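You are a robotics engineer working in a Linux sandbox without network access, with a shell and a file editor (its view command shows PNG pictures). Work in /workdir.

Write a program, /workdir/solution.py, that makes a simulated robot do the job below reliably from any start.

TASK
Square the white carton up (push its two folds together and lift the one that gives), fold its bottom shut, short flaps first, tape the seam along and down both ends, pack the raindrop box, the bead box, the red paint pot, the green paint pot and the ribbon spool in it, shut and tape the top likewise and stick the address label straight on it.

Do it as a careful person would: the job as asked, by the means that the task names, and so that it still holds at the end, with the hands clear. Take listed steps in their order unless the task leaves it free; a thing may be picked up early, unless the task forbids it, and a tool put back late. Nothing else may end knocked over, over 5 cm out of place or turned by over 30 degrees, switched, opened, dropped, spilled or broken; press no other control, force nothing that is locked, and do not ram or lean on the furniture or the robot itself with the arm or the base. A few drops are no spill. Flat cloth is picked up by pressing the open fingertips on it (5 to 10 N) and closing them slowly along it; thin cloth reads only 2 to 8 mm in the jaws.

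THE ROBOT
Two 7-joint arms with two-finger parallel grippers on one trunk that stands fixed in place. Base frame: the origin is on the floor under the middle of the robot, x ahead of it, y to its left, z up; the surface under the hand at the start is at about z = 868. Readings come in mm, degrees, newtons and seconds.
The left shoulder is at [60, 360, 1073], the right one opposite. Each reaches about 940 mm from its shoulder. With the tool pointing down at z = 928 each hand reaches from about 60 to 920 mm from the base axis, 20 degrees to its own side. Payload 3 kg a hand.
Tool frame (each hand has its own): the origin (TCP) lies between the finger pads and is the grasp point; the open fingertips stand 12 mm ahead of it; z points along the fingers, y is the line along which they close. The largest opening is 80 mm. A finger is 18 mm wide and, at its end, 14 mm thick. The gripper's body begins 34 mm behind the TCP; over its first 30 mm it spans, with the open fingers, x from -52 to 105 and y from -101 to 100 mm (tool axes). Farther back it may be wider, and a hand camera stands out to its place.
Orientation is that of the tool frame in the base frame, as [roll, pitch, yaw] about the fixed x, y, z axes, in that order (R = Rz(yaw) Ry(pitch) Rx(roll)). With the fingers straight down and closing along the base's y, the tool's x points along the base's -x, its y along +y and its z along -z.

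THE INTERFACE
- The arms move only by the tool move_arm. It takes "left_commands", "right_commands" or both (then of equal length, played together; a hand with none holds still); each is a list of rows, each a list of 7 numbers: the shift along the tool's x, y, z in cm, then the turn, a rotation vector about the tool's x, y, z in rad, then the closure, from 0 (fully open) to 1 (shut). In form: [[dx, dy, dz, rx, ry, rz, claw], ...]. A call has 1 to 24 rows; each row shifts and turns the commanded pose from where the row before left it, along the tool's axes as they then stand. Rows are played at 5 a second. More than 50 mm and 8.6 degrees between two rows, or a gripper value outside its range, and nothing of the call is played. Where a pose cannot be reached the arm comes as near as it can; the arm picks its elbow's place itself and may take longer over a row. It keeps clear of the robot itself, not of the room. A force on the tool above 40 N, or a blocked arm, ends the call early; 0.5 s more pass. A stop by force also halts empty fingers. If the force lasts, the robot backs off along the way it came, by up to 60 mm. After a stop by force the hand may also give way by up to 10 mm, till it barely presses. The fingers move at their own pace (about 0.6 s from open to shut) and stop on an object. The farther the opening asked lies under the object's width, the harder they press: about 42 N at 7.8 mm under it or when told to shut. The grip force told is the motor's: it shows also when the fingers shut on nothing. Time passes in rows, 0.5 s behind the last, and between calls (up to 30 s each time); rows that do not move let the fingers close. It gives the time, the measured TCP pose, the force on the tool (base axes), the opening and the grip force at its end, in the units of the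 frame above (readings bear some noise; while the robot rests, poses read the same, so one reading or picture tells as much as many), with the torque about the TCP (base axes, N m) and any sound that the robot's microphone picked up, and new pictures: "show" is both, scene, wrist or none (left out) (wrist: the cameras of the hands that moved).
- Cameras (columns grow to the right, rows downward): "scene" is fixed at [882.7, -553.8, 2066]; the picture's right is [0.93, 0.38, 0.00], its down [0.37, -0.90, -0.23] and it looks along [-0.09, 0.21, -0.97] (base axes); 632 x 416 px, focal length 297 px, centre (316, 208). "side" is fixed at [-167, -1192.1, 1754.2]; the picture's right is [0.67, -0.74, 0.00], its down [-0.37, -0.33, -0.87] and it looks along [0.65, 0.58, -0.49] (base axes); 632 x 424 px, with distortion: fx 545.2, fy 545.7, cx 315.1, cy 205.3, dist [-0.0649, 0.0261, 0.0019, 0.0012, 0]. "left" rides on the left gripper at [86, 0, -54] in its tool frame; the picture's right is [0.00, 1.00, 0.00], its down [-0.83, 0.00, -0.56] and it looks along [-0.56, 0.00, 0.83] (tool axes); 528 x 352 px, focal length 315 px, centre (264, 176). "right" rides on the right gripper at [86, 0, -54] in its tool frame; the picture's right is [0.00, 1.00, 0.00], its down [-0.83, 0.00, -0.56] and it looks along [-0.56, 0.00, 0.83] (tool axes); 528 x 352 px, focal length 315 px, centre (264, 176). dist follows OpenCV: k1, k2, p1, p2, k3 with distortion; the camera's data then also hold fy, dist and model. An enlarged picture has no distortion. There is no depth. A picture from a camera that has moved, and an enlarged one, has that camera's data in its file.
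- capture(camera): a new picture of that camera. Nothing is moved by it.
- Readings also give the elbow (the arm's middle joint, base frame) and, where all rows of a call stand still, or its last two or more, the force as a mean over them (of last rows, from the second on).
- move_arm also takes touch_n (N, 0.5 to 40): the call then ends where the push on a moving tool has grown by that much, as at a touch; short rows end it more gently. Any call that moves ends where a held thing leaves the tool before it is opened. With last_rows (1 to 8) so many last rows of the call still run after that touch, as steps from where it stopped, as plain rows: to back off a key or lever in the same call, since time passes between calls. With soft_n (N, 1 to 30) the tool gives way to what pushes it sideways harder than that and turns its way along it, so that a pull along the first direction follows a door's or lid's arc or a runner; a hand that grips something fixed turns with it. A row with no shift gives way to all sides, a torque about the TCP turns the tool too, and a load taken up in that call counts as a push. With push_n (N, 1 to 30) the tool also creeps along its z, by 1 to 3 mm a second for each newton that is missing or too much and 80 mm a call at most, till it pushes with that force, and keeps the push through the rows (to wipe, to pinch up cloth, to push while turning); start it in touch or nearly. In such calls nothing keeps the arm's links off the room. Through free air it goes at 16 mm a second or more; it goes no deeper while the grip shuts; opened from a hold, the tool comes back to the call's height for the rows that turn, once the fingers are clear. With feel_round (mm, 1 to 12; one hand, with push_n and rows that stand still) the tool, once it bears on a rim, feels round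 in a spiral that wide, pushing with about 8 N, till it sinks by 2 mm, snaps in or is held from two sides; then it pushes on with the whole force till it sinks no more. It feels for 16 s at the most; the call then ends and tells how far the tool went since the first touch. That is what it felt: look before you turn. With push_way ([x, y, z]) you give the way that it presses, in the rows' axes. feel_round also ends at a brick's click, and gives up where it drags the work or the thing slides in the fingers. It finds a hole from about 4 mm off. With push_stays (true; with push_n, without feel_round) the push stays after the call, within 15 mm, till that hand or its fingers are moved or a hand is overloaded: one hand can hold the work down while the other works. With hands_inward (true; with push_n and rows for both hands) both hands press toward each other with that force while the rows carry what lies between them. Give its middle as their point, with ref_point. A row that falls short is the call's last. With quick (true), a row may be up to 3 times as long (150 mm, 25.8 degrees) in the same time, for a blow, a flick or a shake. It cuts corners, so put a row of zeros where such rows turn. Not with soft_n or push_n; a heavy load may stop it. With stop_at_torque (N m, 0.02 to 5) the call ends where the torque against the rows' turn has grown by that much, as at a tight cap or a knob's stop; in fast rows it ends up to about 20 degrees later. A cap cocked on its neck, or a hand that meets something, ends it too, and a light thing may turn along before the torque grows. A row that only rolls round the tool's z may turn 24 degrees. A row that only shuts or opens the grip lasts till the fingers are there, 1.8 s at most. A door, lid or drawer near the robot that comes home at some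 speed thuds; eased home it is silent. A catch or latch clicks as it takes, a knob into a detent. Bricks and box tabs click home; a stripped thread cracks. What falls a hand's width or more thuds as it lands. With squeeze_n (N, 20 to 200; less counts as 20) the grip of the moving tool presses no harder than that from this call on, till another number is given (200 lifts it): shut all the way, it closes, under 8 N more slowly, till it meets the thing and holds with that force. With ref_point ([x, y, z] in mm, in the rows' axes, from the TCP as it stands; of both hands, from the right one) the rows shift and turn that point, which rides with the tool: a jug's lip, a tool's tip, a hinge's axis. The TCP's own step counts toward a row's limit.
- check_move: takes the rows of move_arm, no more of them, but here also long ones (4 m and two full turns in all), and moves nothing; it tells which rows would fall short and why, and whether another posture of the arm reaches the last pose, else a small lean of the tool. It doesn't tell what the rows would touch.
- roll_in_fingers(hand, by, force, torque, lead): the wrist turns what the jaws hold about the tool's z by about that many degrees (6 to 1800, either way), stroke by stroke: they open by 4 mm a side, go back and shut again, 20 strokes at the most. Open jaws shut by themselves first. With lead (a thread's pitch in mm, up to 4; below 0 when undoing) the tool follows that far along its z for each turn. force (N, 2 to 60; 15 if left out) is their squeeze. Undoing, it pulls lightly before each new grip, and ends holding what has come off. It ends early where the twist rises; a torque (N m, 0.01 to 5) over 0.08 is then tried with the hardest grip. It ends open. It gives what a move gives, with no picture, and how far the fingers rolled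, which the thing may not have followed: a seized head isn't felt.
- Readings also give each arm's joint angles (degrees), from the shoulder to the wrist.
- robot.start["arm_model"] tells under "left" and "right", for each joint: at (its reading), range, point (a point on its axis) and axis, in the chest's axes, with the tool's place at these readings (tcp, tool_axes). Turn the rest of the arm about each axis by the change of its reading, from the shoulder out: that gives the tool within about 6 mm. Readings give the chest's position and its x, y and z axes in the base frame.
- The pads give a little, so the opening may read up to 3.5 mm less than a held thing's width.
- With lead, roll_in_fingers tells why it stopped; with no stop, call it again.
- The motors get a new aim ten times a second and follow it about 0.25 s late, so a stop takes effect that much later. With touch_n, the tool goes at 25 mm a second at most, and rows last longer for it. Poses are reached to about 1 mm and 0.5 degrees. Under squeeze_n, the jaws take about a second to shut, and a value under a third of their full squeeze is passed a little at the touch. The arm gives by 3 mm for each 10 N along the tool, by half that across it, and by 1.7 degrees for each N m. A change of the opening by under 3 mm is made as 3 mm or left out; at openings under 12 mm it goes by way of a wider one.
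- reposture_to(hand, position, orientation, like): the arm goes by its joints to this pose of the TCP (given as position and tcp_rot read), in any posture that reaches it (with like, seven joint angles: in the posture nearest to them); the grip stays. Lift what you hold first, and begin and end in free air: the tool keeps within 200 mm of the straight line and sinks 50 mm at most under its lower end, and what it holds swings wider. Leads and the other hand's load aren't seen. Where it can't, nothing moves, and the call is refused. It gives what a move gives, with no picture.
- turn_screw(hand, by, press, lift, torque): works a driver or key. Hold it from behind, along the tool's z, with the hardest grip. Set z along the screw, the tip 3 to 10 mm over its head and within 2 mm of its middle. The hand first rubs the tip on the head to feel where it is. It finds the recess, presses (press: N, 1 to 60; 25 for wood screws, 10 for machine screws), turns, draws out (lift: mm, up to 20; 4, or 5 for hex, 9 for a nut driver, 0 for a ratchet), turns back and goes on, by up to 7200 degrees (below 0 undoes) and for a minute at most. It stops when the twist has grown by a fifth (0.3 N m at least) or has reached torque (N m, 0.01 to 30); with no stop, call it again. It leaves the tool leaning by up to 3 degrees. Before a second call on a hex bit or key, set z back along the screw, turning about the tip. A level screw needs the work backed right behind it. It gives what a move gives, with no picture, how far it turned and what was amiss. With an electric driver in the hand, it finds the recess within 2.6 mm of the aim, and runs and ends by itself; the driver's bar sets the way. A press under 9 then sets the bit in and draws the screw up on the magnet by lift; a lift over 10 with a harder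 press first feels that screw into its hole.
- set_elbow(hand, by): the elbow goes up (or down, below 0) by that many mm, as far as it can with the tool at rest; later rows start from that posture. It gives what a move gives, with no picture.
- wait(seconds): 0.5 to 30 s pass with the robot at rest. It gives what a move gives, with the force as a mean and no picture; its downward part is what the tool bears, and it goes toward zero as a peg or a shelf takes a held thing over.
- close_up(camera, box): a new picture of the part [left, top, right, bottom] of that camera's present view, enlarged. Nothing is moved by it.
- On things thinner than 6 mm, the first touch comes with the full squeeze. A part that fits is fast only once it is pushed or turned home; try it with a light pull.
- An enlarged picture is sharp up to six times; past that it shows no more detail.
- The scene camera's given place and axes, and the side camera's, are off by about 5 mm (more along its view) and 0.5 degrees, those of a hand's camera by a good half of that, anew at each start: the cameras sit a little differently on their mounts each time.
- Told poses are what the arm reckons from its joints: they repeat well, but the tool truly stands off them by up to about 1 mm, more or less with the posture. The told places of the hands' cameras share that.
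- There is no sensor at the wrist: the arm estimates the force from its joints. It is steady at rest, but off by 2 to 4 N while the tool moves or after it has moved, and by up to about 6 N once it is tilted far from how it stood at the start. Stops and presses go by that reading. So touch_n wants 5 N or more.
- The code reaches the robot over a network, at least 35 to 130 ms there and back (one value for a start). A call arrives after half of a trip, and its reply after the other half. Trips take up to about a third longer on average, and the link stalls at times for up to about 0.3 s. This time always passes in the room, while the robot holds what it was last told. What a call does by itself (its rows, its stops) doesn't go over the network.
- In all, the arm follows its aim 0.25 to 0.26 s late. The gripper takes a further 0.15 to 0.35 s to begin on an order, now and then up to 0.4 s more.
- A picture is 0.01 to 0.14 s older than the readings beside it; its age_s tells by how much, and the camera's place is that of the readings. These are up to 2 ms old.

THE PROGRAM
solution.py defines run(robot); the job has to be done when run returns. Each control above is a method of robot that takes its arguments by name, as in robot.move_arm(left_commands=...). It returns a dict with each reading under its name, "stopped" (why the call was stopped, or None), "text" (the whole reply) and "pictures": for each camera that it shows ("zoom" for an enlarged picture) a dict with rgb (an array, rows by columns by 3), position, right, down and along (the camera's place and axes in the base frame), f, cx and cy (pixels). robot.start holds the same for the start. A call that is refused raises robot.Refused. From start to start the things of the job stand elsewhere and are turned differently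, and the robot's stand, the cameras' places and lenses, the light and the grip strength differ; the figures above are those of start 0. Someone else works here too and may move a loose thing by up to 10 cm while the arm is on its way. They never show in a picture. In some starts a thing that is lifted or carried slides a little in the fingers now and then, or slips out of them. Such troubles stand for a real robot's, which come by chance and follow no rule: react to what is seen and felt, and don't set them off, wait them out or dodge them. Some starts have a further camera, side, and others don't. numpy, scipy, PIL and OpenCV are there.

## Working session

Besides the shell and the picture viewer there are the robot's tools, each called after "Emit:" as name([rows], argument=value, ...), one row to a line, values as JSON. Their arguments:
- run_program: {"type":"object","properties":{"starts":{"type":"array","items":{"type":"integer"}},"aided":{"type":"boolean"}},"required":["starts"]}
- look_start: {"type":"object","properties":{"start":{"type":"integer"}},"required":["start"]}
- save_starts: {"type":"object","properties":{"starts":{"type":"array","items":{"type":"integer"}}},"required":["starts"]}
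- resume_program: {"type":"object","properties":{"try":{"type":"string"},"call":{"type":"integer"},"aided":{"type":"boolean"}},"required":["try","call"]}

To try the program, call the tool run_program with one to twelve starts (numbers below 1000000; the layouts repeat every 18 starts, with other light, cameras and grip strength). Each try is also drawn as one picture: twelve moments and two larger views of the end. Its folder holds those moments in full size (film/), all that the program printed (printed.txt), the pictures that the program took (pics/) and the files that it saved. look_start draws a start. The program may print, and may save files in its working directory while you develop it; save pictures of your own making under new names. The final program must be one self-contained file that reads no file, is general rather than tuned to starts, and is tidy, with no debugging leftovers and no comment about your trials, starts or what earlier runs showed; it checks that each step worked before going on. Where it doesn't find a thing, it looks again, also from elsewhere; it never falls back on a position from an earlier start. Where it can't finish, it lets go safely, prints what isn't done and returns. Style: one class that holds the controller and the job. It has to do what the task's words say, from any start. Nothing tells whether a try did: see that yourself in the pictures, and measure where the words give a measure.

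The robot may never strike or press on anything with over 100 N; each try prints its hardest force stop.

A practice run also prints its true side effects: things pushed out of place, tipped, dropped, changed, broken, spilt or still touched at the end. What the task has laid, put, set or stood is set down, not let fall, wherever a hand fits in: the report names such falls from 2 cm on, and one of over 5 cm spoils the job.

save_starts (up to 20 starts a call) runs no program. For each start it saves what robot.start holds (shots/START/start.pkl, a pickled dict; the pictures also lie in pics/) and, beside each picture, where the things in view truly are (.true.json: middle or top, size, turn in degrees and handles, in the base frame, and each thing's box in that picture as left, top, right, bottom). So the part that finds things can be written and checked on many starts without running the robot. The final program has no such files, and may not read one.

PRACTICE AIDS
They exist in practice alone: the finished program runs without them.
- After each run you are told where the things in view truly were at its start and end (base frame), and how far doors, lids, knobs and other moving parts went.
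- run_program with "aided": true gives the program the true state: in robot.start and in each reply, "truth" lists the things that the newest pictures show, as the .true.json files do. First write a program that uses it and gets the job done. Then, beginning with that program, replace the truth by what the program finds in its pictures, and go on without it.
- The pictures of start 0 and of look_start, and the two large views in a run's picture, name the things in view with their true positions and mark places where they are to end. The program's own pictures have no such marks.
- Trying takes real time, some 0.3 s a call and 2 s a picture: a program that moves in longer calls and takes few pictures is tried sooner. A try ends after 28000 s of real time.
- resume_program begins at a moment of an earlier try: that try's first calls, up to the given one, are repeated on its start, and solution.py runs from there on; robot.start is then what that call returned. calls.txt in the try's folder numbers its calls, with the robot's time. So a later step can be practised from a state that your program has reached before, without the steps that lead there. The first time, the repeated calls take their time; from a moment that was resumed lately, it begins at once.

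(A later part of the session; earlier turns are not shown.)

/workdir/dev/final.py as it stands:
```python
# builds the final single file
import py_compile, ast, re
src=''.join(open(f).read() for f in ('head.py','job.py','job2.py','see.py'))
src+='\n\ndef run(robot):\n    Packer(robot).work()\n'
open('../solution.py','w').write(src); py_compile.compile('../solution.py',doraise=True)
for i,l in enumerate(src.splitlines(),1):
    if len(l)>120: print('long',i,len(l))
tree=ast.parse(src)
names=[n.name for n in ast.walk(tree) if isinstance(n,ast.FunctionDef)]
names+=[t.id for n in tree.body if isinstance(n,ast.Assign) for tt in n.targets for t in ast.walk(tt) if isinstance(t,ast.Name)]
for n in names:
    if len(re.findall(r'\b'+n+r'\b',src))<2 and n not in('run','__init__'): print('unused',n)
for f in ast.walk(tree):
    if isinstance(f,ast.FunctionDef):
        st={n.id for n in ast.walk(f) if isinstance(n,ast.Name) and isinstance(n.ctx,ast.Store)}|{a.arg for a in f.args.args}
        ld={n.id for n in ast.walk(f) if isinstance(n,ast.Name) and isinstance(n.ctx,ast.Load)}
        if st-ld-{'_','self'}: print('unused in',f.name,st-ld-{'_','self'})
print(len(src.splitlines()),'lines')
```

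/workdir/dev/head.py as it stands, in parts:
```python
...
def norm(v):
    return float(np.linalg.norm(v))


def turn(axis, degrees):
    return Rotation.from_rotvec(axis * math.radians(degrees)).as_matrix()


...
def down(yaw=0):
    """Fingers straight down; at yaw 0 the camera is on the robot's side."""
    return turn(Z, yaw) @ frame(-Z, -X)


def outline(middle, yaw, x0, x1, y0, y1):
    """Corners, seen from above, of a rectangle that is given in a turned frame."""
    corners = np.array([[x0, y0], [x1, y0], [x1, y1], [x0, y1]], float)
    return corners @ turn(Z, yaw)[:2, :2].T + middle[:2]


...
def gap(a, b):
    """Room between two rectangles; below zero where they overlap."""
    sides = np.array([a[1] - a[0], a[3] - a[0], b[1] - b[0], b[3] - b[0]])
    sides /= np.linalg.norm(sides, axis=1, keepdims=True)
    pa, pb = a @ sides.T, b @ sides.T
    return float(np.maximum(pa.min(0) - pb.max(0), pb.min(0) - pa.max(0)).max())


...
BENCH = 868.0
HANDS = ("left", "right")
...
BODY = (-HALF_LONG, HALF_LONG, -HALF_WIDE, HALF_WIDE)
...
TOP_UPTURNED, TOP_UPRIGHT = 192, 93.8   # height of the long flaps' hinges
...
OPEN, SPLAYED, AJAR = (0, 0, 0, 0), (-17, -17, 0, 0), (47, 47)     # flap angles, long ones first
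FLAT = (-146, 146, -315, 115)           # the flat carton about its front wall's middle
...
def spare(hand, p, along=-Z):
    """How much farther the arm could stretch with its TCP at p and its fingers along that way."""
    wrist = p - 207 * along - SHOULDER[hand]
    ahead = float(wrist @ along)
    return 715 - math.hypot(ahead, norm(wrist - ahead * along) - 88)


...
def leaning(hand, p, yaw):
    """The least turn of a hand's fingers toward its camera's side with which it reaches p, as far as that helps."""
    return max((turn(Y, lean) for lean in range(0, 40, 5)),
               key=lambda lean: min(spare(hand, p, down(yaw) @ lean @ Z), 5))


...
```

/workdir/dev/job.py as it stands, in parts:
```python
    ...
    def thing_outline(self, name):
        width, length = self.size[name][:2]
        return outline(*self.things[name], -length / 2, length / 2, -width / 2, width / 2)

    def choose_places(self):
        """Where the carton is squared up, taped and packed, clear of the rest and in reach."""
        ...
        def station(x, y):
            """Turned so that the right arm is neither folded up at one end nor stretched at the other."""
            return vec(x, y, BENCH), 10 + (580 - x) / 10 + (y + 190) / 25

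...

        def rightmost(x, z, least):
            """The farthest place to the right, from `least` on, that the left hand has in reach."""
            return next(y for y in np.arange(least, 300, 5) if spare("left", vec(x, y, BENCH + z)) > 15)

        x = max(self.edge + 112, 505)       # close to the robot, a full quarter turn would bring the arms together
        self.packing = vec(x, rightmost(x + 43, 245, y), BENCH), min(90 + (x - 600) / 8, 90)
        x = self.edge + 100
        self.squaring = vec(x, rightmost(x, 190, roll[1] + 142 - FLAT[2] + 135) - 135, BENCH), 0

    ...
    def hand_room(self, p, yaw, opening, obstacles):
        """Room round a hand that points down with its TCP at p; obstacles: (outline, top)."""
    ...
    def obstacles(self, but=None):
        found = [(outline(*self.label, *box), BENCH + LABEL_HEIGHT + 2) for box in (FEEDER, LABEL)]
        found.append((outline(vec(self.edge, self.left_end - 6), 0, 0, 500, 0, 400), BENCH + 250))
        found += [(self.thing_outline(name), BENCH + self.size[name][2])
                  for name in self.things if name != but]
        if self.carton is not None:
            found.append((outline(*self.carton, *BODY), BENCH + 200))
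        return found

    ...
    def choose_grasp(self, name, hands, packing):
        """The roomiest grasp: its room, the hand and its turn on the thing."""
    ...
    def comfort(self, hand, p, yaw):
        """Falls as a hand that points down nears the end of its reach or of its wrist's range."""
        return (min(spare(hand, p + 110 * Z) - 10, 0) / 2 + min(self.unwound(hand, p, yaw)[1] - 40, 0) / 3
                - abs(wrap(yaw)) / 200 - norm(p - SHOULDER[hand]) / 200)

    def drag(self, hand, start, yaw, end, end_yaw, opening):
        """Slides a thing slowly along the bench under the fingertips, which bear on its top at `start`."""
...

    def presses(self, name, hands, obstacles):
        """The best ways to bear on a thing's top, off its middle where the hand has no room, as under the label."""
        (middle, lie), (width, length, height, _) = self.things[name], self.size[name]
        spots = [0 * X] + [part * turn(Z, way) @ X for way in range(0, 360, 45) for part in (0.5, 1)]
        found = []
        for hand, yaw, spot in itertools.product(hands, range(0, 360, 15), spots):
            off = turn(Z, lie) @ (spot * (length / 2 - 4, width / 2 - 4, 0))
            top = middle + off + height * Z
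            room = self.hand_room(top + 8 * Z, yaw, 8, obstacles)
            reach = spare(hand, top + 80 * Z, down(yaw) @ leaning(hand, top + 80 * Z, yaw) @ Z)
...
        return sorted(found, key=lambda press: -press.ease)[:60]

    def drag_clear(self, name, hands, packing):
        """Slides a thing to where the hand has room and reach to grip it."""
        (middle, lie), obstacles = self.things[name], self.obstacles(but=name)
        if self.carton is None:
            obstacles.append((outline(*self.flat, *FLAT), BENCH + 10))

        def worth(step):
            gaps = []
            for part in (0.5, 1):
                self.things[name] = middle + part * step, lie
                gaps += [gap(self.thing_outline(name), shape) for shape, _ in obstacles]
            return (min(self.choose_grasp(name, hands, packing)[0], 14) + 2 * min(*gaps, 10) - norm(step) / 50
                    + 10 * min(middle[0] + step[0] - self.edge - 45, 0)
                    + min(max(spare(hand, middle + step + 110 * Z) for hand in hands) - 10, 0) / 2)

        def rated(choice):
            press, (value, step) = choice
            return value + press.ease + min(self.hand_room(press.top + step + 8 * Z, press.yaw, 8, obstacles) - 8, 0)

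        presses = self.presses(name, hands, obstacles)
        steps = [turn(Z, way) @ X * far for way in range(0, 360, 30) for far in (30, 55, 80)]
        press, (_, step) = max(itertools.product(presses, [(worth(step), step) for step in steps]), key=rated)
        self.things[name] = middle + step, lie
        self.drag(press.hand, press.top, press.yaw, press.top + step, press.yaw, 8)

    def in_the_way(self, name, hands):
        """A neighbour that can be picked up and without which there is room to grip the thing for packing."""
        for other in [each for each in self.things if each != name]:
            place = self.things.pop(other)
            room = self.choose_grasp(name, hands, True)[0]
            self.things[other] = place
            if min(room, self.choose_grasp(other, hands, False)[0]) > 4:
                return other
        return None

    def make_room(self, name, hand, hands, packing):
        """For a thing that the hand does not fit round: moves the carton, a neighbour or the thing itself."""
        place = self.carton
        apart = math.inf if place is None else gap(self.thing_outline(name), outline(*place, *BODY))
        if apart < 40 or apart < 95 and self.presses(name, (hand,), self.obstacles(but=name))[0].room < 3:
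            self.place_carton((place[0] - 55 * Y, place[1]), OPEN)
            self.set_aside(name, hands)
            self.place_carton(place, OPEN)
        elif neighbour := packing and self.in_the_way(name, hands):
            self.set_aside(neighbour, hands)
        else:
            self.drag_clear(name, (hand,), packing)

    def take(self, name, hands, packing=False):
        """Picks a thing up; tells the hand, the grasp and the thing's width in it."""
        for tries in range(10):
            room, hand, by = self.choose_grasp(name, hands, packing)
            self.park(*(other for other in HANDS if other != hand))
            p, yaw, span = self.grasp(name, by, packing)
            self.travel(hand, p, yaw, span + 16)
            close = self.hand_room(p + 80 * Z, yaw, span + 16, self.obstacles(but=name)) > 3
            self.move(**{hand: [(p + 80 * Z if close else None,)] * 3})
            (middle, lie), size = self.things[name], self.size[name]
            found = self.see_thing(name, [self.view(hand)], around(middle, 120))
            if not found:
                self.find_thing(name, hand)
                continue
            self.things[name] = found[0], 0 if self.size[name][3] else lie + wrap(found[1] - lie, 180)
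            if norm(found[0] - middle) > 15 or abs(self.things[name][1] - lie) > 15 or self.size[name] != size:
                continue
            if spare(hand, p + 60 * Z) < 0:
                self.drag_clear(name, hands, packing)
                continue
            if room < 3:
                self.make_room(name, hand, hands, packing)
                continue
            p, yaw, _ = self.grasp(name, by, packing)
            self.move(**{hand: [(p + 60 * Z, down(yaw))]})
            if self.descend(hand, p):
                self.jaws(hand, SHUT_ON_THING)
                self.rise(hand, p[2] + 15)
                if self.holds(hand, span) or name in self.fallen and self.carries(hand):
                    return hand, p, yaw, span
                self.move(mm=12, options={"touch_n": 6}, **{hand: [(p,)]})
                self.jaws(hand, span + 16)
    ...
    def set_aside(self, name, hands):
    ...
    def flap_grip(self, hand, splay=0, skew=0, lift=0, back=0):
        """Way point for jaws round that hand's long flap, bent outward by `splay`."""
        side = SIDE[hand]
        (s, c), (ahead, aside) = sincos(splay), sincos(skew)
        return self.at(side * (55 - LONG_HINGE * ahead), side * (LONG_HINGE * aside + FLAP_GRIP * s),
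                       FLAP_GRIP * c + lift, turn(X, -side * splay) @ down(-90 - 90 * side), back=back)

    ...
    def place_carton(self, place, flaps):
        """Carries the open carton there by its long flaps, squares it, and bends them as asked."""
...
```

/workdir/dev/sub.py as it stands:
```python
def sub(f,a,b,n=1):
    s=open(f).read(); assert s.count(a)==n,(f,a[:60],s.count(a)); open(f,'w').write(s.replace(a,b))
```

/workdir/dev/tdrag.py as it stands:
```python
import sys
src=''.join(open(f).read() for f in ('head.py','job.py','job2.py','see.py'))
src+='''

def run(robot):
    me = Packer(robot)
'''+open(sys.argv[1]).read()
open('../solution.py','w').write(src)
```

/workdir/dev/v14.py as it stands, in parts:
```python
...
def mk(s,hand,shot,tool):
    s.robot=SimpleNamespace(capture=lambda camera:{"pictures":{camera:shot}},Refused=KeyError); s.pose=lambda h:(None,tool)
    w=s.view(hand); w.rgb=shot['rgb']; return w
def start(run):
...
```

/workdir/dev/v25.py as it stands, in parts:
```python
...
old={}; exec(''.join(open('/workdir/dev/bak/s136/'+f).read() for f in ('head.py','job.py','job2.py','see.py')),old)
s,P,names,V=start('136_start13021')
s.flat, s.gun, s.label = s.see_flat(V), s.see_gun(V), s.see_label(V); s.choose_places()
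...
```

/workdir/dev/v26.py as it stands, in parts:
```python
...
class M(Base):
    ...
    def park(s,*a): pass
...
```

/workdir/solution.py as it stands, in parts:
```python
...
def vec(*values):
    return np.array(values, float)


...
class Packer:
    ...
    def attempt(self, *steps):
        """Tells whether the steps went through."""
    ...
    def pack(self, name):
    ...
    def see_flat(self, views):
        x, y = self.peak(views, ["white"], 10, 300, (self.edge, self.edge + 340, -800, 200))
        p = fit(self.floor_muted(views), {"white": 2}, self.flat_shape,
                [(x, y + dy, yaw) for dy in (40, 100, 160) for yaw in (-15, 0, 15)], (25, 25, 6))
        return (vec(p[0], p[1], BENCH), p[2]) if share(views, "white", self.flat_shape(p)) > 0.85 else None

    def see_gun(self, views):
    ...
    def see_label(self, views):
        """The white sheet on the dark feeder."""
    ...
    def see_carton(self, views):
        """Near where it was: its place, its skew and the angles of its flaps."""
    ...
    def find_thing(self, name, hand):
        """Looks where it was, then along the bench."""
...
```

```bash
cd /workdir/dev; cat > e33.py <<'E'
from sub import sub
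sub('job.py','''    def make_room(self, name, hand, hands, packing):
        """For a thing that the hand does not fit round: moves the carton, a neighbour or the thing itself."""
''','''    def make_room(self, name, hands, packing, reached):
        """For a thing that the hand does not reach or fit round: moves the carton, a neighbour or the thing itself."""
''')
sub('job.py','''        if apart < 40 or apart < 95 and self.presses(name, (hand,), self.obstacles(but=name))[0].room < 3:
''','''        if apart < 40 and reached or apart < 95 and self.presses(name, hands, self.obstacles(but=name))[0].room < 3:
''')
sub('job.py','''        elif neighbour := packing and self.in_the_way(name, hands):
            self.set_aside(neighbour, hands)
        else:
            self.drag_clear(name, (hand,), packing)
''','''        elif neighbour := packing and reached and self.in_the_way(name, hands):
            self.set_aside(neighbour, hands)
        else:
            self.drag_clear(name, hands, packing)
''')
sub('job.py','''            if spare(hand, p + 60 * Z) < 0:
                self.drag_clear(name, hands, packing)
                continue
            if room < 3:
                self.make_room(name, hand, hands, packing)
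                continue
''','''            reached = spare(hand, p + 60 * Z) >= 0
            if room < 3 or not reached:
                self.make_room(name, (hand,) if reached else hands, packing, reached)
                continue
''')
E
python3 e33.py; (timeout 560 python3 v26.py new 2 60 > /tmp/new2.txt 2>&1 &) ; timeout 560 python3 v26.py new 1 60 > /tmp/new.txt 2>&1; sleep 10; grep -h -E "BAD|bad|blocked|Error" /tmp/new.txt /tmp/new2.txt; grep -h -E "^(3|14|12|33) (0|6)" /tmp/new.txt /tmp/new2.txt; grep -n "def place_carton" -A32 job.py; grep -n "def work" -A50 job2.py
```

```text
new bad 0 of 60
45 6 ribbon [796.  28.] 0 label [869.  47.] BAD ['blocked(-7,20)', 'blocked(-7,20)', 'blocked(-7,20)', 'blocked(-7,20)', 'blocked(-7,20)', 'blocked(-7,20)'] 10
3 0 bead b [790.  31.] -6 label [860.  49.] OK  ['carton', 'carton', 'drag0.2', 'drag', 'aside bead', 'carton'] 8
14 6 raindr [785.  27.] -90 label [869.  47.] OK  ['carton', 'carton', 'drag', 'carton', 'drag', 'aside rain'] 11
12 6 raindr [784.  -6.] -90 label [869.  47.] OK  ['carton', 'carton', 'drag0.3', 'carton', 'drag', 'aside rain'] 11
33 0 green  [802.  17.] 0 label [860.  49.] OK  ['carton', 'carton', 'carton', 'drag', 'aside gree', 'carton'] 10
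417:    def place_carton(self, place, flaps):
418-        """Carries the open carton there by its long flaps, squares it, and bends them as asked."""
419-        for slack in (1, 1, 1, 1.5, 2, 2):
420-            self.find_carton()
421-            middle, yaw = self.carton
422-            if (norm(middle - place[0]) < 12 * slack and abs(yaw - place[1]) < 5 * slack and abs(self.skew) < 5
423-                    and self.flaps == flaps):
424-                return
425-            if not self.attempt(self.grip_flaps):
426-                self.withdraw()
427-                continue
428-            if not self.attempt(lambda: self.carry_by_flaps(place, flaps)):
429-                self.carton = vec(*self.pinch_middle()[0][:2], BENCH), self.heading("right")
430-                self.move(mm=4, options={"touch_n": 8}, **{hand: [(self.aim[hand][0] - 12 * Z,)] for hand in HANDS})
431-            self.must(**{hand: [(None, None, 44)] * 4 for hand in HANDS})
432-            for hand in HANDS[::-1]:
433-                self.shift(**{hand: -75 * self.aim[hand][1][:, 2]})
434-                self.park(hand)
435-        raise Stuck("could not set the carton square in its place")
436-
437-    def carry_by_flaps(self, place, flaps):
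438-        (middle, yaw), splay = self.carton, -self.flaps[0]
439-        ways = {hand: [self.flap_grip(hand, splay, self.skew, 12)] for hand in HANDS}
440-        for k in np.linspace(0, 1, 10)[1:]:
441-            self.carton = middle + (place[0] - middle) * k ** 2, yaw + (place[1] - yaw) * k
442-            for hand in HANDS:
443-                ways[hand].append(self.flap_grip(hand, splay, self.skew * (1 - k), 12))
444-        self.must(mm=15, deg=4, **ways)
445-        if self.top == TOP_UPTURNED and self.flaps == OPEN:
446-            self.train_creases()
447-        self.must(mm=4, **{hand: [self.flap_grip(hand, splay, lift=-1)] for hand in HANDS})
448-        if self.flaps != flaps:
449-            self.must(deg=7, **{hand: [self.flap_grip(hand, angle, lift=-1) for angle in (13, 26, 40, 28, 17)]
203:    def work(self):
204-        steps = [("square the carton up", self.survey, self.choose_places, self.erect),
205-                 ("fold its bottom shut", self.fold_shut),
206-                 ("tape its bottom", self.tape),
207-                 ("turn it over", self.turn_over, self.clear_bench, lambda: self.place_carton(self.packing, OPEN)),
208-                 *((f"pack the {name}", lambda name=name: self.pack(name)) for name in THINGS),
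209-                 ("fold its top shut", self.fold_shut),
210-                 ("tape its top", self.tape),
211-                 ("stick the label on", self.put_label_on)]
212-        while steps and self.attempt(*steps[0][1:]):
213-            del steps[0]
214-        if steps:
215-            self.attempt(self.withdraw)
216-            print("Not done:", "; ".join(step[0] for step in steps))
217-        else:
218-            print("The carton is packed, taped and labelled.")
```

```bash
cd /workdir/dev; grep -n "def flap_grip" -A42 job.py; cat > v28.py <<'E'
import sys; sys.argv=['x','new','1','0']
exec(open('v26.py').read())
for k,d in enumerate(S):
    m=M(d); m.top=TOP_UPRIGHT; out=[]
    for dy in (0,55,110,165):
        m.carton=m.packing[0]-dy*Y,m.packing[1]
        out.append([round(spare(h,m.flap_grip(h,0,0,60)[0])) for h in HANDS]+[round(gap(outline(*m.carton,*BODY),outline(*m.gun,-155,160,-65,65)))])
    print(k,m.edge,m.packing[0][:2],m.station[0][:2],out)
E
python3 v28.py
```

```text
397:    def flap_grip(self, hand, splay=0, skew=0, lift=0, back=0):
398-        """Way point for jaws round that hand's long flap, bent outward by `splay`."""
399-        side = SIDE[hand]
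400-        (s, c), (ahead, aside) = sincos(splay), sincos(skew)
401-        return self.at(side * (55 - LONG_HINGE * ahead), side * (LONG_HINGE * aside + FLAP_GRIP * s),
402-                       FLAP_GRIP * c + lift, turn(X, -side * splay) @ down(-90 - 90 * side), back=back)
403-
404-    def grip_flaps(self):
405-        """Takes both long flaps. The palms bear on their edges first, so that the carton stays."""
406-        splay, skew = -self.flaps[0], self.skew
407-        for hand in HANDS:
408-            above = self.flap_grip(hand, splay, skew, back=68)
409-            self.must(**{hand: self.swing(hand, above[0], self.carton[1] - 90 - 90 * SIDE[hand], 44) + [above]})
410-            self.true_up(hand)
411-            self.must(mm=15, **{hand: [self.flap_grip(hand, splay, skew, back=4)]})
412-        if all(self.feel(hand, self.aim[hand][1][:, 2], 3, 10) for hand in HANDS):
413-            self.must(**{hand: [(None, None, 0)] * 5 for hand in HANDS})
414-        if not all(1.5 < self.width(hand) < 8 for hand in HANDS):
415-            raise Stuck("a long flap is not in the jaws")
416-
417-    def place_carton(self, place, flaps):
418-        """Carries the open carton there by its long flaps, squares it, and bends them as asked."""
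419-        for slack in (1, 1, 1, 1.5, 2, 2):
420-            self.find_carton()
421-            middle, yaw = self.carton
422-            if (norm(middle - place[0]) < 12 * slack and abs(yaw - place[1]) < 5 * slack and abs(self.skew) < 5
423-                    and self.flaps == flaps):
424-                return
425-            if not self.attempt(self.grip_flaps):
426-                self.withdraw()
427-                continue
428-            if not self.attempt(lambda: self.carry_by_flaps(place, flaps)):
429-                self.carton = vec(*self.pinch_middle()[0][:2], BENCH), self.heading("right")
430-                self.move(mm=4, options={"touch_n": 8}, **{hand: [(self.aim[hand][0] - 12 * Z,)] for hand in HANDS})
431-            self.must(**{hand: [(None, None, 44)] * 4 for hand in HANDS})
432-            for hand in HANDS[::-1]:
433-                self.shift(**{hand: -75 * self.aim[hand][1][:, 2]})
434-                self.park(hand)
435-        raise Stuck("could not set the carton square in its place")
436-
437-    def carry_by_flaps(self, place, flaps):
438-        (middle, yaw), splay = self.carton, -self.flaps[0]
439-        ways = {hand: [self.flap_grip(hand, splay, self.skew, 12)] for hand in HANDS}
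new bad 0 of 0
0 520.0 [632. -55.] [ 646. -115.] [[165, 47, 369], [132, 63, 315], [97, 76, 261], [60, 84, 207]]
1 422.0 [ 534. -170.] [ 574. -190.] [[159, 176, 342], [119, 184, 288], [77, 188, 234], [33, 186, 180]]
2 422.0 [ 534. -170.] [ 562. -225.] [[159, 176, 319], [119, 184, 265], [77, 188, 210], [33, 186, 156]]
3 474.0 [ 586. -115.] [ 622. -125.] [[161, 108, 255], [124, 121, 201], [85, 129, 147], [44, 133, 92]]
4 372.0 [ 505. -200.] [ 530. -265.] [[155, 212, 306], [114, 217, 252], [70, 218, 198], [25, 213, 144]]
5 470.0 [ 582. -120.] [ 618. -125.] [[161, 114, 253], [124, 126, 198], [84, 134, 144], [43, 137, 90]]
6 520.0 [632. -55.] [ 646. -115.] [[165, 47, 412], [132, 63, 359], [97, 76, 305], [60, 84, 251]]
7 472.0 [584. -80.] [622. -80.] [[184, 100, 244], [149, 115, 190], [112, 126, 135], [72, 133, 81]]
8 422.0 [ 534. -170.] [ 570. -200.] [[159, 176, 304], [119, 184, 250], [77, 188, 195], [33, 186, 140]]
9 472.0 [ 584. -120.] [ 618. -125.] [[159, 112, 248], [122, 124, 193], [83, 132, 139], [42, 135, 84]]
10 420.0 [ 532. -175.] [ 554. -240.] [[157, 179, 377], [117, 187, 323], [74, 190, 269], [30, 188, 216]]
11 420.0 [532. -85.] [578. -85.] [[217, 157, 230], [181, 172, 176], [142, 183, 122], [101, 189, 68]]
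```

```bash
cd /workdir/dev; python3 - <<'E'
import re
s=open('job.py').read()
a=s.index('    def presses(self'); b=s.index('    def in_the_way(')
s=s[:a]+'''    def presses(self, name, hands, obstacles):
        """The best ways to bear on a thing's top, off its middle where the hand has no room, as under the label."""
        (middle, lie), (width, length, height, _) = self.things[name], self.size[name]
        spots = [0 * X] + [part * turn(Z, way) @ X for way in range(0, 360, 45) for part in (0.5, 1)]
        found = []
        for hand, yaw, spot in itertools.product(hands, range(0, 360, 15), spots):
            off = turn(Z, lie) @ (spot * (length / 2 - 4, width / 2 - 4, 0))
            top = middle + off + height * Z
            room = self.hand_room(top + 8 * Z, yaw, 8, obstacles)
            reach = spare(hand, top + 80 * Z, down(yaw) @ leaning(hand, top + 80 * Z, yaw) @ Z)
            ease = min(room, 30) / 4 + 2 * min(room - 9, 0) + 6 * min(reach, 0) + self.comfort(hand, top, yaw)
            found.append(SimpleNamespace(ease=ease - norm(off) / 3, room=room, hand=hand, yaw=yaw, top=top))
        found.sort(key=lambda press: -press.ease)
        return [press for press in found[:60] if press.ease > found[0].ease - 12]

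    def choose_drag(self, name, hands, packing):
        """How to slide a thing to where the hand has room and reach to grip it: the room for that, press and step."""
        (middle, lie), obstacles = self.things[name], self.obstacles(but=name)
        if self.carton is None:
            obstacles.append((outline(*self.flat, *FLAT), BENCH + 10))

        def worth(step):
            gaps = []
            for part in (0.5, 1):
                self.things[name] = middle + part * step, lie
                gaps += [gap(self.thing_outline(name), shape) for shape, _ in obstacles]
            return (min(self.choose_grasp(name, hands, packing)[0], 14) + 2 * min(*gaps, 10) - norm(step) / 50
                    + 10 * min(middle[0] + step[0] - self.edge - 45, 0)
                    + min(max(spare(hand, middle + step + 110 * Z) for hand in hands) - 10, 0) / 2)

        presses, plans = self.presses(name, hands, obstacles), []
        for step in (turn(Z, way) @ X * far for way in range(0, 360, 30) for far in (30, 55, 80)):
            value = worth(step)
            for press in presses:
                room = self.hand_room(press.top + step + 8 * Z, press.yaw, 8, obstacles)
                plans.append((value + press.ease + 2 * min(room - 6, 0), min(room, press.room), press, step))
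        self.things[name] = middle, lie
        return max(plans, key=lambda plan: plan[0])[1:]

'''+s[b:]
a=s.index('    def make_room(self'); b=s.index('    def take(self')
s=s[:a]+'''    def make_room(self, name, hands, packing, reached):
        """For a thing that the hand does not reach or fit round: moves the carton, a neighbour or the thing itself."""
        place, apart = self.carton, math.inf
        if place is not None and place[0][1] > self.gun[0][1] + 300:
            apart = gap(self.thing_outline(name), outline(*place, *BODY))
        room, press, step = self.choose_drag(name, hands, packing)
        if apart < 40 and reached or apart < 95 and room < 3:
            self.place_carton((place[0] - 55 * Y, place[1]), OPEN)
            self.set_aside(name, hands)
            self.place_carton(place, OPEN)
        elif neighbour := packing and reached and self.in_the_way(name, hands):
            self.set_aside(neighbour, hands)
        else:
            self.things[name] = self.things[name][0] + step, self.things[name][1]
            self.drag(press.hand, press.top, press.yaw, press.top + step, press.yaw, 8)

'''+s[b:]
open('job.py','w').write(s)
E
grep -n drag_clear *.py | grep -v -E "^(e[0-9]|v[0-9])"; (timeout 570 python3 v26.py new 2 60 > /tmp/new2.txt 2>&1 &) ; timeout 570 python3 v26.py new 1 60 > /tmp/new.txt 2>&1; sleep 5; grep -h -E "BAD|bad|blocked|Error|drag0" /tmp/new.txt /tmp/new2.txt;  tail -qn1 /tmp/new.txt /tmp/new2.txt; grep "^28 3" /tmp/new.txt
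```

```text
w1b.py:11:                o2=[]; keep=p.things[n]; t=time.time(); p.drag_clear(n,(h,),pk); o+=f' {n.split()[0]}{"P" if pk else ""} {r:.0f}->{p.choose_grasp(n,H,pk)[0]:.0f} {o2} {time.time()-t:.1f}s'; p.things[n]=keep
w4.py:12:            p.drag_clear(name,(hand,),packing)
w6.py:13:            m=p.things[name][0]; p.drag_clear(name,(hand,) if room<3 else HANDS,False)
3 0 bead b [790.  31.] -6 label [860.  49.] OK  ['carton', 'carton', 'drag0.2', 'drag', 'aside bead', 'carton'] 8
8 2 green  [690. -48.] 0 label [756. -53.] OK  ['carton', 'drag0.1', 'drag', 'aside gree', 'carton'] 5
14 6 raindr [785.  27.] -90 label [869.  47.] OK  ['carton', 'carton', 'drag0.2', 'drag', 'aside rain', 'carton'] 8
new bad 0 of 60
3 2 red pa [690. -63.] 0 label [756. -53.] OK  ['carton', 'drag0.2', 'drag', 'aside red ', 'carton'] 5
10 8 raindr [725.  24.] 90 label [790. -33.] OK  ['drag0.5', 'drag'] 2
11 7 ribbon [736. 127.] 0 label [806. 149.] OK  ['drag0.1', 'drag'] 2
12 6 raindr [784.  -6.] -90 label [869.  47.] OK  ['carton', 'carton', 'drag0.3', 'carton', 'drag', 'aside rain'] 11
26 0 raindr [783.  86.] 0 label [860.  49.] OK  ['carton', 'drag0.3', 'drag', 'aside rain', 'carton', 'drag'] 6
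new bad 0 of 60
37 11 bead b [682. 205.] -56 label [758. 154.] OK  ['drag'] 1
28 3 bead b [741.  96.] 5 label [812. 102.] OK  ['drag', 'drag'] 2
```

```bash
cd /workdir/dev; python3 - <<'E'
from sub import sub
sub('job.py','''                room = self.hand_room(press.top + step + 8 * Z, press.yaw, 8, obstacles)
''','''                room = min(self.hand_room(press.top + part * step + 8 * Z, press.yaw, 8, obstacles)
                           for part in (0.25, 0.6, 1))
''')
sub('job.py','found[:60]','found[:40]')
E
tail -n 24 /tmp/new2.txt | grep -E "BAD|bad|blocked|drag0"
cat > v29.py <<'E'
from v14 import *
s,P,names,V=start('136_start13021')
s.flat, s.gun, s.label = s.see_flat(V), s.see_gun(V), s.see_label(V); s.choose_places()
s.carton=s.packing; s.top=TOP_UPRIGHT; s.flaps=OPEN
print(s.see_carton([mk(s,*P['562_left']),mk(s,*P['563_right'])]))
def r(x):
    if isinstance(x,np.ndarray): return 'vec('+', '.join(f'{v:.3f}' for v in x)+')'
    if isinstance(x,tuple): return '('+', '.join(map(r,x))+')'
    if isinstance(x,dict): return '{'+', '.join(f'{k!r}: {r(v)}' for k,v in x.items())+'}'
    return repr(float(x))
s.carton=s.see_carton([mk(s,*P['562_left']),mk(s,*P['563_right'])])[0]
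body=''.join(f'    me.{k} = {r(getattr(s,k))}\n' for k in('mount','cast','wood','edge','left_end','flat','gun','label','station','packing','squaring','carton','top'))
body+='''    me.things = {'bead box':(vec(741,82,BENCH),5),'red paint pot':(vec(608,285,BENCH),0),'green paint pot':(vec(545,125,BENCH),0),'ribbon spool':(vec(645,167,BENCH),0)}
    me.opening["right"] = 80
    for f in ("drag", "place_carton", "set_aside", "make_room", "take"):
        def logged(*a, f=f, plain=getattr(me, f), **k):
            print(me.reply["time_s"], f, a, k, {n: np.round(v[0][:2]) for n, v in me.things.items()})
            out = plain(*a, **k)
            print(me.reply["time_s"], f, "done", me.reply["stopped"])
            return out
        setattr(me, f, logged)
    for name in list(me.things):
        print(name, me.attempt(lambda: me.pack(name)))
    me.park(*HANDS)
'''
open('body6.txt','w').write(body); print(body)
E
python3 v29.py; python3 tdrag.py body6.txt; python3 -m py_compile ../solution.py
```

```text
26 0 raindr [783.  86.] 0 label [860.  49.] OK  ['carton', 'drag0.3', 'drag', 'aside rain', 'carton', 'drag'] 6
39 6 red pa [794.  10.] 0 label [869.  47.] OK  ['carton', 'drag0.4', 'carton', 'aside red ', 'carton', 'aside red '] 7
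((array([ 581.86, -113.98,  868.  ]), np.float64(87.1627824653834)), np.float64(1.962396754729672), array([0., 0., 0., 0.]))
    me.mount = {'left': vec(1.031, -0.981, 0.587), 'right': vec(-1.345, -2.771, -0.492)}
    me.cast = {'left': vec(193.443, 151.916, 94.968), 'right': vec(153.857, 114.697, 71.094)}
    me.wood = {'left': vec(191.287, 153.470, 96.471), 'right': vec(175.439, 137.452, 85.319)}
    me.edge = 474.0
    me.left_end = 426.0
    me.flat = (vec(660.463, -130.081, 868.000), -0.34950842672921206)
    me.gun = (vec(670.481, -564.940, 897.000), 10.8873037550561)
    me.label = (vec(811.849, 102.099, 943.000), 0.3592889926497135)
    me.station = (vec(622.000, -125.000, 868.000), 8.4)
    me.packing = (vec(586.000, -115.000, 868.000), 88.25)
    me.squaring = (vec(574.000, -90.149, 868.000), 0.0)
    me.carton = (vec(581.858, -113.978, 868.000), 87.1627824653834)
    me.top = 93.8
    me.things = {'bead box':(vec(741,82,BENCH),5),'red paint pot':(vec(608,285,BENCH),0),'green paint pot':(vec(545,125,BENCH),0),'ribbon spool':(vec(645,167,BENCH),0)}
    me.opening["right"] = 80
    for f in ("drag", "place_carton", "set_aside", "make_room", "take"):
        def logged(*a, f=f, plain=getattr(me, f), **k):
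            print(me.reply["time_s"], f, a, k, {n: np.round(v[0][:2]) for n, v in me.things.items()})
            out = plain(*a, **k)
            print(me.reply["time_s"], f, "done", me.reply["stopped"])
            return out
        setattr(me, f, logged)
    for name in list(me.things):
        print(name, me.attempt(lambda: me.pack(name)))
    me.park(*HANDS)
```

Emit:
resume_program(try="136_start13021", call=569)

```text
start 13021: the program ran to its end; ended at 1091 s after 139 calls; force stops 0; side effects: none; picture: runs/137_start13021/film.png
truly, at the start (base frame, mm): white carton middle [660.0, -130.0, 870.0], turned -90.0 degrees; raindrop box middle [650.0, 55.0, 884.0], turned -87.0 degrees; white carton inside top [620.0, -130.0, 971.0], turned -90.0 degrees; bead box middle [719.0, 172.0, 885.0], turned 91.0 degrees; red paint pot middle [608.0, 285.0, 890.0], turned 53.0 degrees; green paint pot middle [545.0, 125.0, 890.0], turned -90.0 degrees; ribbon spool middle [645.0, 167.0, 881.0], turned -178.0 degrees; address label middle [808.0, 100.0, 943.0], turned -90.0 degrees; white carton back bottom flap middle [564.0, -330.0, 881.0], turned to 0.0 degrees (shut 90.0, open 0.0); white carton right bottom flap middle [567.0, -345.0, 873.0], turned to -0.0 degrees (shut 90.0, open 0.0); white carton front bottom flap middle [564.0, -130.0, 870.0], turned to 0.0 degrees (shut 90.0, open 0.0); white carton left bottom flap middle [568.0, -115.0, 877.0], turned to 0.0 degrees (shut 90.0, open 0.0); white carton back wall middle [660.0, -330.0, 881.0], turned to 178.0 degrees (shut 90.0, open 0.0); white carton right wall middle [660.0, -345.0, 873.0], turned to 2.0 degrees (shut 90.0, open 0.0); white carton left wall middle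 [660.0, -115.0, 877.0], turned to 2.0 degrees (shut 90.0, open 0.0); white carton back top flap middle [756.0, -330.0, 881.0], turned to 0.0 degrees (shut 90.0, open 0.0)
truly, at the end (base frame, mm): white carton middle [482.0, -112.0, 915.0], turned 87.0 degrees; raindrop box middle [637.0, -118.0, 892.0], turned -94.0 degrees; white carton inside top [584.0, -118.0, 876.0], turned 87.0 degrees; bead box middle [509.0, -111.0, 893.0], turned -3.0 degrees; red paint pot middle [571.0, -88.0, 898.0], turned -174.0 degrees; green paint pot middle [569.0, -140.0, 898.0], turned 132.0 degrees; ribbon spool middle [620.0, -116.0, 921.0], turned 180.0 degrees; address label middle [808.0, 100.0, 943.0], turned -90.0 degrees; white carton left top flap middle [577.0, -232.0, 1008.0], turned to 0.0 degrees (shut 90.0, open 0.0); white carton front top flap middle [481.0, -112.0, 1012.0], turned to -0.8 degrees (shut 90.0, open 0.0); white carton left wall middle [577.0, -232.0, 916.0], turned to 88.2 degrees (shut 90.0, open 0.0)
truly, parts that move: white carton back bottom flap turns from 90 (shut) to 0 (open) degrees: 0 at the start, -24.4 to 90.2 on the way, 89.7 at the end; white carton right bottom flap turns from 90 (shut) to 0 (open) degrees: -0 at the start, -0 to 107.2 on the way, 89.8 at the end; white carton front bottom flap turns from 90 (shut) to 0 (open) degrees: 0 at the start, -23.8 to 90.2 on the way, 89.8 at the end; white carton left bottom flap turns from 90 (shut) to 0 (open) degrees: 0 at the start, 0 to 106.3 on the way, 89.8 at the end; white carton back wall turns from 90 (shut) to 0 (open) degrees: 178 at the start, 75.8 to 178 on the way, 91.8 at the end; white carton right wall turns from 90 (shut) to 0 (open) degrees: 2 at the start, 2 to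 104.3 on the way, 88.2 at the end; white carton left wall turns from 90 (shut) to 0 (open) degrees: 2 at the start, 2 to 104.3 on the way, 88.2 at the end; white carton back top flap turns from 90 (shut) to 0 (open) degrees: 0 at the start, -1 to 6 on the way, -0.6 at the end
840.1 take ('bead box', ('left',)) {'packing': True} {'bead box': array([741.,  82.]), 'red paint pot': array([608., 285.]), 'green paint pot': array([545., 125.]), 'ribbon spool': array([645., 167.])}
849.1 make_room ('bead box', ('left',), True, True) {} {'bead box': array([742.,  81.]), 'red paint pot': array([608., 285.]), 'green paint pot': array([545., 125.]), 'ribbon spool': array([645., 167.])}
849.1 drag ('left', array([722.57216253,  92.00978377, 903.        ]), 0, array([682.57216253, 161.29181607, 903.        ]), 0, 8) {} {'bead box': array([702., 150.]), 'red paint pot': array([608., 285.]), 'green paint pot': array([545., 125.]), 'ribbon spool': array([645., 167.])}
878.5 drag done None
878.5 make_room done None
885.1 make_room ('bead box', ('left',), True, True) {} {'bead box': array([702., 150.]), 'red paint pot': array([608., 285.]), 'green paint pot': array([545., 125.]), 'ribbon spool': array([645., 167.])}
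885.1 drag ('left', array([702.27887507, 149.64010584, 903.        ]), 345, array([742.27887507, 218.92213814, 903.        ]), 345, 8) {} {'bead box': array([742., 219.]), 'red paint pot': array([608., 285.]), 'green paint pot': array([545., 125.]), 'ribbon spool': array([645., 167.])}
917.4 drag done None
917.4 make_room done None
931.1 take done None
bead box True
962.1 take ('red paint pot', ('left',)) {'packing': True} {'red paint pot': array([608., 285.]), 'green paint pot': array([545., 125.]), 'ribbon spool': array([645., 167.])}
976.5 take done None
red paint pot True
1005.2 take ('green paint pot', ('left',)) {'packing': True} {'green paint pot': array([545., 125.]), 'ribbon spool': array([645., 167.])}
1021.8 take done None
green paint pot True
1047.4 take ('ribbon spool', ('left',)) {'packing': True} {'ribbon spool': array([645., 167.])}
1060.9 take done None
ribbon spool True
```

```bash
cd /workdir/dev; python3 - <<'E'
b=open('body6.txt').read()
b=b[:b.index('    for name in list(me.things)')]+'''    place = me.carton
    me.park(*HANDS)
    def first():
        me.place_carton((place[0] - 55 * Y, place[1]), OPEN)
        second = me.carton
        me.place_carton((second[0] - 55 * Y, second[1]), OPEN)
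        me.set_aside("bead box", ("left",))
        me.place_carton(second, OPEN)
        me.place_carton(place, OPEN)
    print(me.attempt(first))
    def shove(name, x):
        me.find_thing(name, "left")
        r, h = me.size[name][0] / 2, me.size[name][2]
        p = me.things[name][0]
        me.drag("left", p + vec(-r + 4, 0, h), 180 if h < 30 else 0, vec(x - r + 4, 105, BENCH + h), 180 if h < 30 else 0, 8)
        me.things[name] = vec(x, 105, BENCH), 0
        me.find_thing(name, "left")
        print("shoved", name, me.things[name])
    for name, x in (("ribbon spool", 745), ("green paint pot", 748)):
        print(name, me.attempt(lambda: shove(name, x), lambda: me.set_aside(name, ("left",))))
    for name in list(me.things):
        print(name, me.attempt(lambda: me.pack(name)))
    me.park(*HANDS)
'''
open('body7.txt','w').write(b)
E
python3 tdrag.py body7.txt; python3 -m py_compile ../solution.py
```

```text
(no output)
```

Emit:
resume_program(try="136_start13021", call=569)

```text
start 13021: the program ran to its end; ended at 2205 s after 710 calls; force stops 0; side effects: none; picture: runs/138_start13021/film.png
truly, at the start (base frame, mm): white carton middle [660.0, -130.0, 870.0], turned -90.0 degrees; raindrop box middle [650.0, 55.0, 884.0], turned -87.0 degrees; white carton inside top [620.0, -130.0, 971.0], turned -90.0 degrees; bead box middle [719.0, 172.0, 885.0], turned 91.0 degrees; red paint pot middle [608.0, 285.0, 890.0], turned 53.0 degrees; green paint pot middle [545.0, 125.0, 890.0], turned -90.0 degrees; ribbon spool middle [645.0, 167.0, 881.0], turned -178.0 degrees; address label middle [808.0, 100.0, 943.0], turned -90.0 degrees; white carton back bottom flap middle [564.0, -330.0, 881.0], turned to 0.0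 degrees (shut 90.0, open 0.0); white carton right bottom flap middle [567.0, -345.0, 873.0], turned to -0.0 degrees (shut 90.0, open 0.0); white carton front bottom flap middle [564.0, -130.0, 870.0], turned to 0.0 degrees (shut 90.0, open 0.0); white carton left bottom flap middle [568.0, -115.0, 877.0], turned to 0.0 degrees (shut 90.0, open 0.0); white carton back wall middle [660.0, -330.0, 881.0], turned to 178.0 degrees (shut 90.0, open 0.0); white carton right wall middle [660.0, -345.0, 873.0], turned to 2.0 degrees (shut 90.0, open 0.0); white carton left wall middle [660.0, -115.0, 877.0], turned to 2.0 degrees (shut 90.0, open 0.0); white carton back top flap middle [756.0, -330.0, 881.0], turned to 0.0 degrees (shut 90.0, open 0.0)
truly, at the end (base frame, mm): white carton middle [478.0, -112.0, 915.0], turned 86.0 degrees; raindrop box middle [638.0, -118.0, 892.0], turned -96.0 degrees; white carton inside top [580.0, -118.0, 876.0], turned 86.0 degrees; bead box middle [506.0, -111.0, 893.0], turned 177.0 degrees; red paint pot middle [570.0, -91.0, 894.0], turned 43.0 degrees; green paint pot middle [567.0, -140.0, 898.0], turned -72.0 degrees; ribbon spool middle [756.0, 120.0, 881.0], turned -143.0 degrees; address label middle [808.0, 100.0, 943.0], turned -90.0 degrees; white carton left top flap middle [572.0, -232.0, 1008.0], turned to 0.0 degrees (shut 90.0, open 0.0); white carton front top flap middle [478.0, -112.0, 1012.0], turned to 0.3 degrees (shut 90.0, open 0.0); white carton left wall middle [572.0, -232.0, 916.0], turned to 88.4 degrees (shut 90.0, open 0.0)
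truly, parts that move: white carton back bottom flap turns from 90 (shut) to 0 (open) degrees: 0 at the start, 0 to 89.8 on the way, 89.7 at the end; white carton right bottom flap turns from 90 (shut) to 0 (open) degrees: -0 at the start, -0 to 89.8 on the way, 89.8 at the end; white carton front bottom flap turns from 90 (shut) to 0 (open) degrees: 0 at the start, 0 to 89.8 on the way, 89.7 at the end; white carton left bottom flap turns from 90 (shut) to 0 (open) degrees: 0 at the start, 0 to 89.8 on the way, 89.8 at the end; white carton back wall turns from 90 (shut) to 0 (open) degrees: 178 at the start, 91.6 to 178 on the way, 91.6 at the end; white carton right wall turns from 90 (shut) to 0 (open) degrees: 2 at the start, 2 to 88.4 on the way, 88.4 at the end; white carton left wall turns from 90 (shut) to 0 (open) degrees: 2 at the start, 2 to 88.4 on the way, 88.4 at the end; white carton back top flap turns from 90 (shut) to 0 (open) degrees: 0 at the start, -0.8 to 0.2 on the way, -0.4 at the end
e None
2002.2 make_room ('ribbon spool', ('left',), True, True) {} {'ribbon spool': array([760., 121.])}
2002.2 drag ('left', array([740.22948033, 121.08943433, 894.        ]), 180, array([660.22948033, 121.08943433, 894.        ]), 180, 8) {} {'ribbon spool': array([680., 121.])}
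2016.4 drag done None
2016.4 make_room done None
Setback: could not pick up the ribbon spool
2029.3 place_carton ((array([ 586., -115.,  868.]), 88.25), (0, 0, 0, 0)) {} {'ribbon spool': array([680., 121.])}
2040.2 place_carton done None
2040.2 take ('ribbon spool', ('left',)) {'packing': True} {'ribbon spool': array([680., 121.])}
2051.0 make_room ('ribbon spool', ('left',), True, True) {} {'ribbon spool': array([761., 122.])}
2051.0 drag ('left', array([740.56902367, 121.7177288 , 894.        ]), 180, array([660.56902367, 121.7177288 , 894.        ]), 180, 8) {} {'ribbon spool': array([681., 122.])}
2064.7 drag done None
2064.7 make_room done None
2079.2 make_room ('ribbon spool', ('left',), True, True) {} {'ribbon spool': array([759., 121.])}
2079.2 drag ('left', array([739.41129596, 121.31938213, 894.        ]), 180, array([659.41129596, 121.31938213, 894.        ]), 180, 8) {} {'ribbon spool': array([679., 121.])}
2093.7 drag done None
2093.7 make_room done None
2108.1 make_room ('ribbon spool', ('left',), True, True) {} {'ribbon spool': array([760., 121.])}
2108.1 drag ('left', array([740.28207018, 120.82025451, 894.        ]), 180, array([660.28207018, 120.82025451, 894.        ]), 180, 8) {} {'ribbon spool': array([680., 121.])}
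2122.1 drag done None
2122.1 make_room done None
2136.3 make_room ('ribbon spool', ('left',), True, True) {} {'ribbon spool': array([759., 121.])}
2136.3 drag ('left', array([739.09616416, 121.23447295, 894.        ]), 180, array([659.09616416, 121.23447295, 894.        ]), 180, 8) {} {'ribbon spool': array([679., 121.])}
2151.8 drag done None
2151.8 make_room done None
2166.2 make_room ('ribbon spool', ('left',), True, True) {} {'ribbon spool': array([760., 121.])}
2166.2 drag ('left', array([740.24495595, 121.48615547, 894.        ]), 180, array([660.24495595, 121.48615547, 894.        ]), 180, 8) {} {'ribbon spool': array([680., 121.])}
2180.3 drag done None
2180.3 make_room done None
Setback: could not pick up the ribbon spool
2193.2 place_carton ((array([ 586., -115.,  868.]), 88.25), (0, 0, 0, 0)) {} {'ribbon spool': array([680., 121.])}
2205.3 place_carton done None
Setback: could not get the ribbon spool into the carton
ribbon spool False
```

```bash
cd /workdir/dev; head -c 7000 ../runs/138_start13021/printed.txt | cut -c1-170 | sed 's/array//g'; ls ../runs/138_start13021/pics | grep png | tail -12
```

```text
848.9 place_carton ((([ 581.858, -168.978,  868.   ]), 87.1627824653834), (0, 0, 0, 0)) {} {'bead box': ([741.,  82.]), 'red paint pot': ([608., 285.]), 'g
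899.2 place_carton done None
899.2 place_carton ((([ 580.31567888, -224.00496469,  868.        ]), np.float64(86.91041494708666)), (0, 0, 0, 0)) {} {'bead box': ([741.,  82.]), 'red paint p
950.1 place_carton done None
950.1 set_aside ('bead box', ('left',)) {} {'bead box': ([741.,  82.]), 'red paint pot': ([608., 285.]), 'green paint pot': ([545., 125.]), 'ribbon spool':
950.1 take ('bead box', ('left',)) {} {'bead box': ([741.,  82.]), 'red paint pot': ([608., 285.]), 'green paint pot': ([545., 125.]), 'ribbon spool': arra
956.3 make_room ('bead box', ('left',), False, True) {} {'bead box': ([743.,  82.]), 'red paint pot': ([608., 285.]), 'green paint pot': ([545., 125.]), 'r
956.3 drag ('left', ([716.94930997,  80.10661761, 903.        ]), 0, ([636.94930997,  80.10661761, 903.        ]), 0, 8) {} {'bead box': ([663.,  82.]), 'r
984.1 drag done None
984.1 make_room done None
996.4 take done None
1004.4 set_aside done stopped in row 12 (left hand): the held thing left the tool; the commanded pose is now the measured one
1004.4 place_carton ((([ 580.31567888, -169.00496469,  868.        ]), np.float64(86.91041494708666)), (0, 0, 0, 0)) {} {'bead box': ([519., 225.]), 'red paint 
1062.8 place_carton done None
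1062.8 place_carton ((([ 581.858, -113.978,  868.   ]), 87.1627824653834), (0, 0, 0, 0)) {} {'bead box': ([519., 225.]), 'red paint pot': ([608., 285.]), '
1114.2 place_carton done None
True
1117.2 drag ('left', ([631.86962891, 166.27246094, 894.        ]), 180, ([725., 105., 894.]), 180, 8) {} {'bead box': ([519., 225.]), 'red paint pot': arra
1148.3 drag done None
shoved ribbon spool (([746.78186607, 106.72098923, 868.        ]), 0)
1155.3 set_aside ('ribbon spool', ('left',)) {} {'bead box': ([519., 225.]), 'red paint pot': ([608., 285.]), 'green paint pot': ([545., 125.]), 'ribbon sp
1155.3 take ('ribbon spool', ('left',)) {} {'bead box': ([519., 225.]), 'red paint pot': ([608., 285.]), 'green paint pot': ([545., 125.]), 'ribbon spool':
1158.9 make_room ('ribbon spool', ('left',), False, True) {} {'bead box': ([519., 225.]), 'red paint pot': ([608., 285.]), 'green paint pot': ([545., 125.]
1158.9 drag ('left', ([723.29320717, 105.35325432, 894.        ]), 180, ([654.01117487, 145.35325432, 894.        ]), 180, 8) {} {'bead box': ([519., 225.]
1191.1 drag done None
1191.1 make_room done None
1207.3 take done None
1224.7 set_aside done None
ribbon spool True
1229.4 drag ('left', ([528.63092613, 126.01774216, 913.        ]), 0, ([732., 105., 913.]), 0, 8) {} {'bead box': ([519., 225.]), 'red paint pot': ([6
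1261.9 drag done None
shoved green paint pot (([717.29820251, 106.73015785, 868.        ]), 0)
1265.6 set_aside ('green paint pot', ('left',)) {} {'bead box': ([519., 225.]), 'red paint pot': ([608., 285.]), 'green paint pot': ([717., 107.]), 'ribbon
1265.6 take ('green paint pot', ('left',)) {} {'bead box': ([519., 225.]), 'red paint pot': ([608., 285.]), 'green paint pot': ([717., 107.]), 'ribbon spoo
1279.6 take done None
1299.0 set_aside done None
green paint pot True
1299.0 take ('bead box', ('left',)) {'packing': True} {'bead box': ([519., 225.]), 'red paint pot': ([608., 285.]), 'green paint pot': ([519., 105.]), 'rib
1318.4 take done None
bead box True
1351.6 take ('red paint pot', ('left',)) {'packing': True} {'red paint pot': ([608., 285.]), 'green paint pot': ([519., 105.]), 'ribbon spool': ([639., 120
1366.1 take done None
Setback: the red paint pot slipped out
1383.2 place_carton ((([ 586., -115.,  868.]), 88.25), (0, 0, 0, 0)) {} {'red paint pot': ([601., 213.]), 'green paint pot': ([519., 105.]), 'ribbon spool'
1396.1 place_carton done None
1396.1 take ('red paint pot', ('left',)) {'packing': True} {'red paint pot': ([601., 213.]), 'green paint pot': ([519., 105.]), 'ribbon spool': ([639., 120
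1415.2 take done None
Setback: the red paint pot slipped out
1434.7 place_carton ((([ 586., -115.,  868.]), 88.25), (0, 0, 0, 0)) {} {'red paint pot': ([546., 179.]), 'green paint pot': ([519., 105.]), 'ribbon spool'
1448.6 place_carton done None
1448.6 take ('red paint pot', ('left',)) {'packing': True} {'red paint pot': ([546., 179.]), 'green paint pot': ([519., 105.]), 'ribbon spool': ([639., 120
1468.0 take done None
red paint pot True
1498.3 take ('green paint pot', ('left',)) {'packing': True} {'green paint pot': ([519., 105.]), 'ribbon spool': ([639., 120.])}
1517.3 take done None
green paint pot True
1541.5 take ('ribbon spool', ('left',)) {'packing': True} {'ribbon spool': ([639., 120.])}
1555.9 make_room ('ribbon spool', ('left',), True, True) {} {'ribbon spool': ([760., 121.])}
1555.9 drag ('left', ([739.91611862, 121.08084297, 894.        ]), 180, ([659.91611862, 121.08084297, 894.        ]), 180, 8) {} {'ribbon spool': ([680., 1
1569.8 drag done None
1569.8 make_room done None
1584.1 make_room ('ribbon spool', ('left',), True, True) {} {'ribbon spool': ([759., 122.])}
1584.1 drag ('left', ([739.34183301, 121.74251364, 894.        ]), 180, ([659.34183301, 121.74251364, 894.        ]), 180, 8) {} {'ribbon spool': ([679., 1
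1599.8 drag done None
1599.8 make_room done None
1614.0 make_room ('ribbon spool', ('left',), True, True) {} {'ribbon spool': ([760., 122.])}
1614.0 drag ('left', ([740.22002043, 121.66498898, 894.        ]), 180, ([660.22002043, 121.66498898, 894.        ]), 180, 8) {} {'ribbon spool': ([680., 1
1627.9 drag don
938_left.png
942_left.png
943_right.png
947_left.png
951_left.png
960_left.png
964_left.png
967_left.png
972_left.png
973_right.png
977_left.png
981_left.png
```

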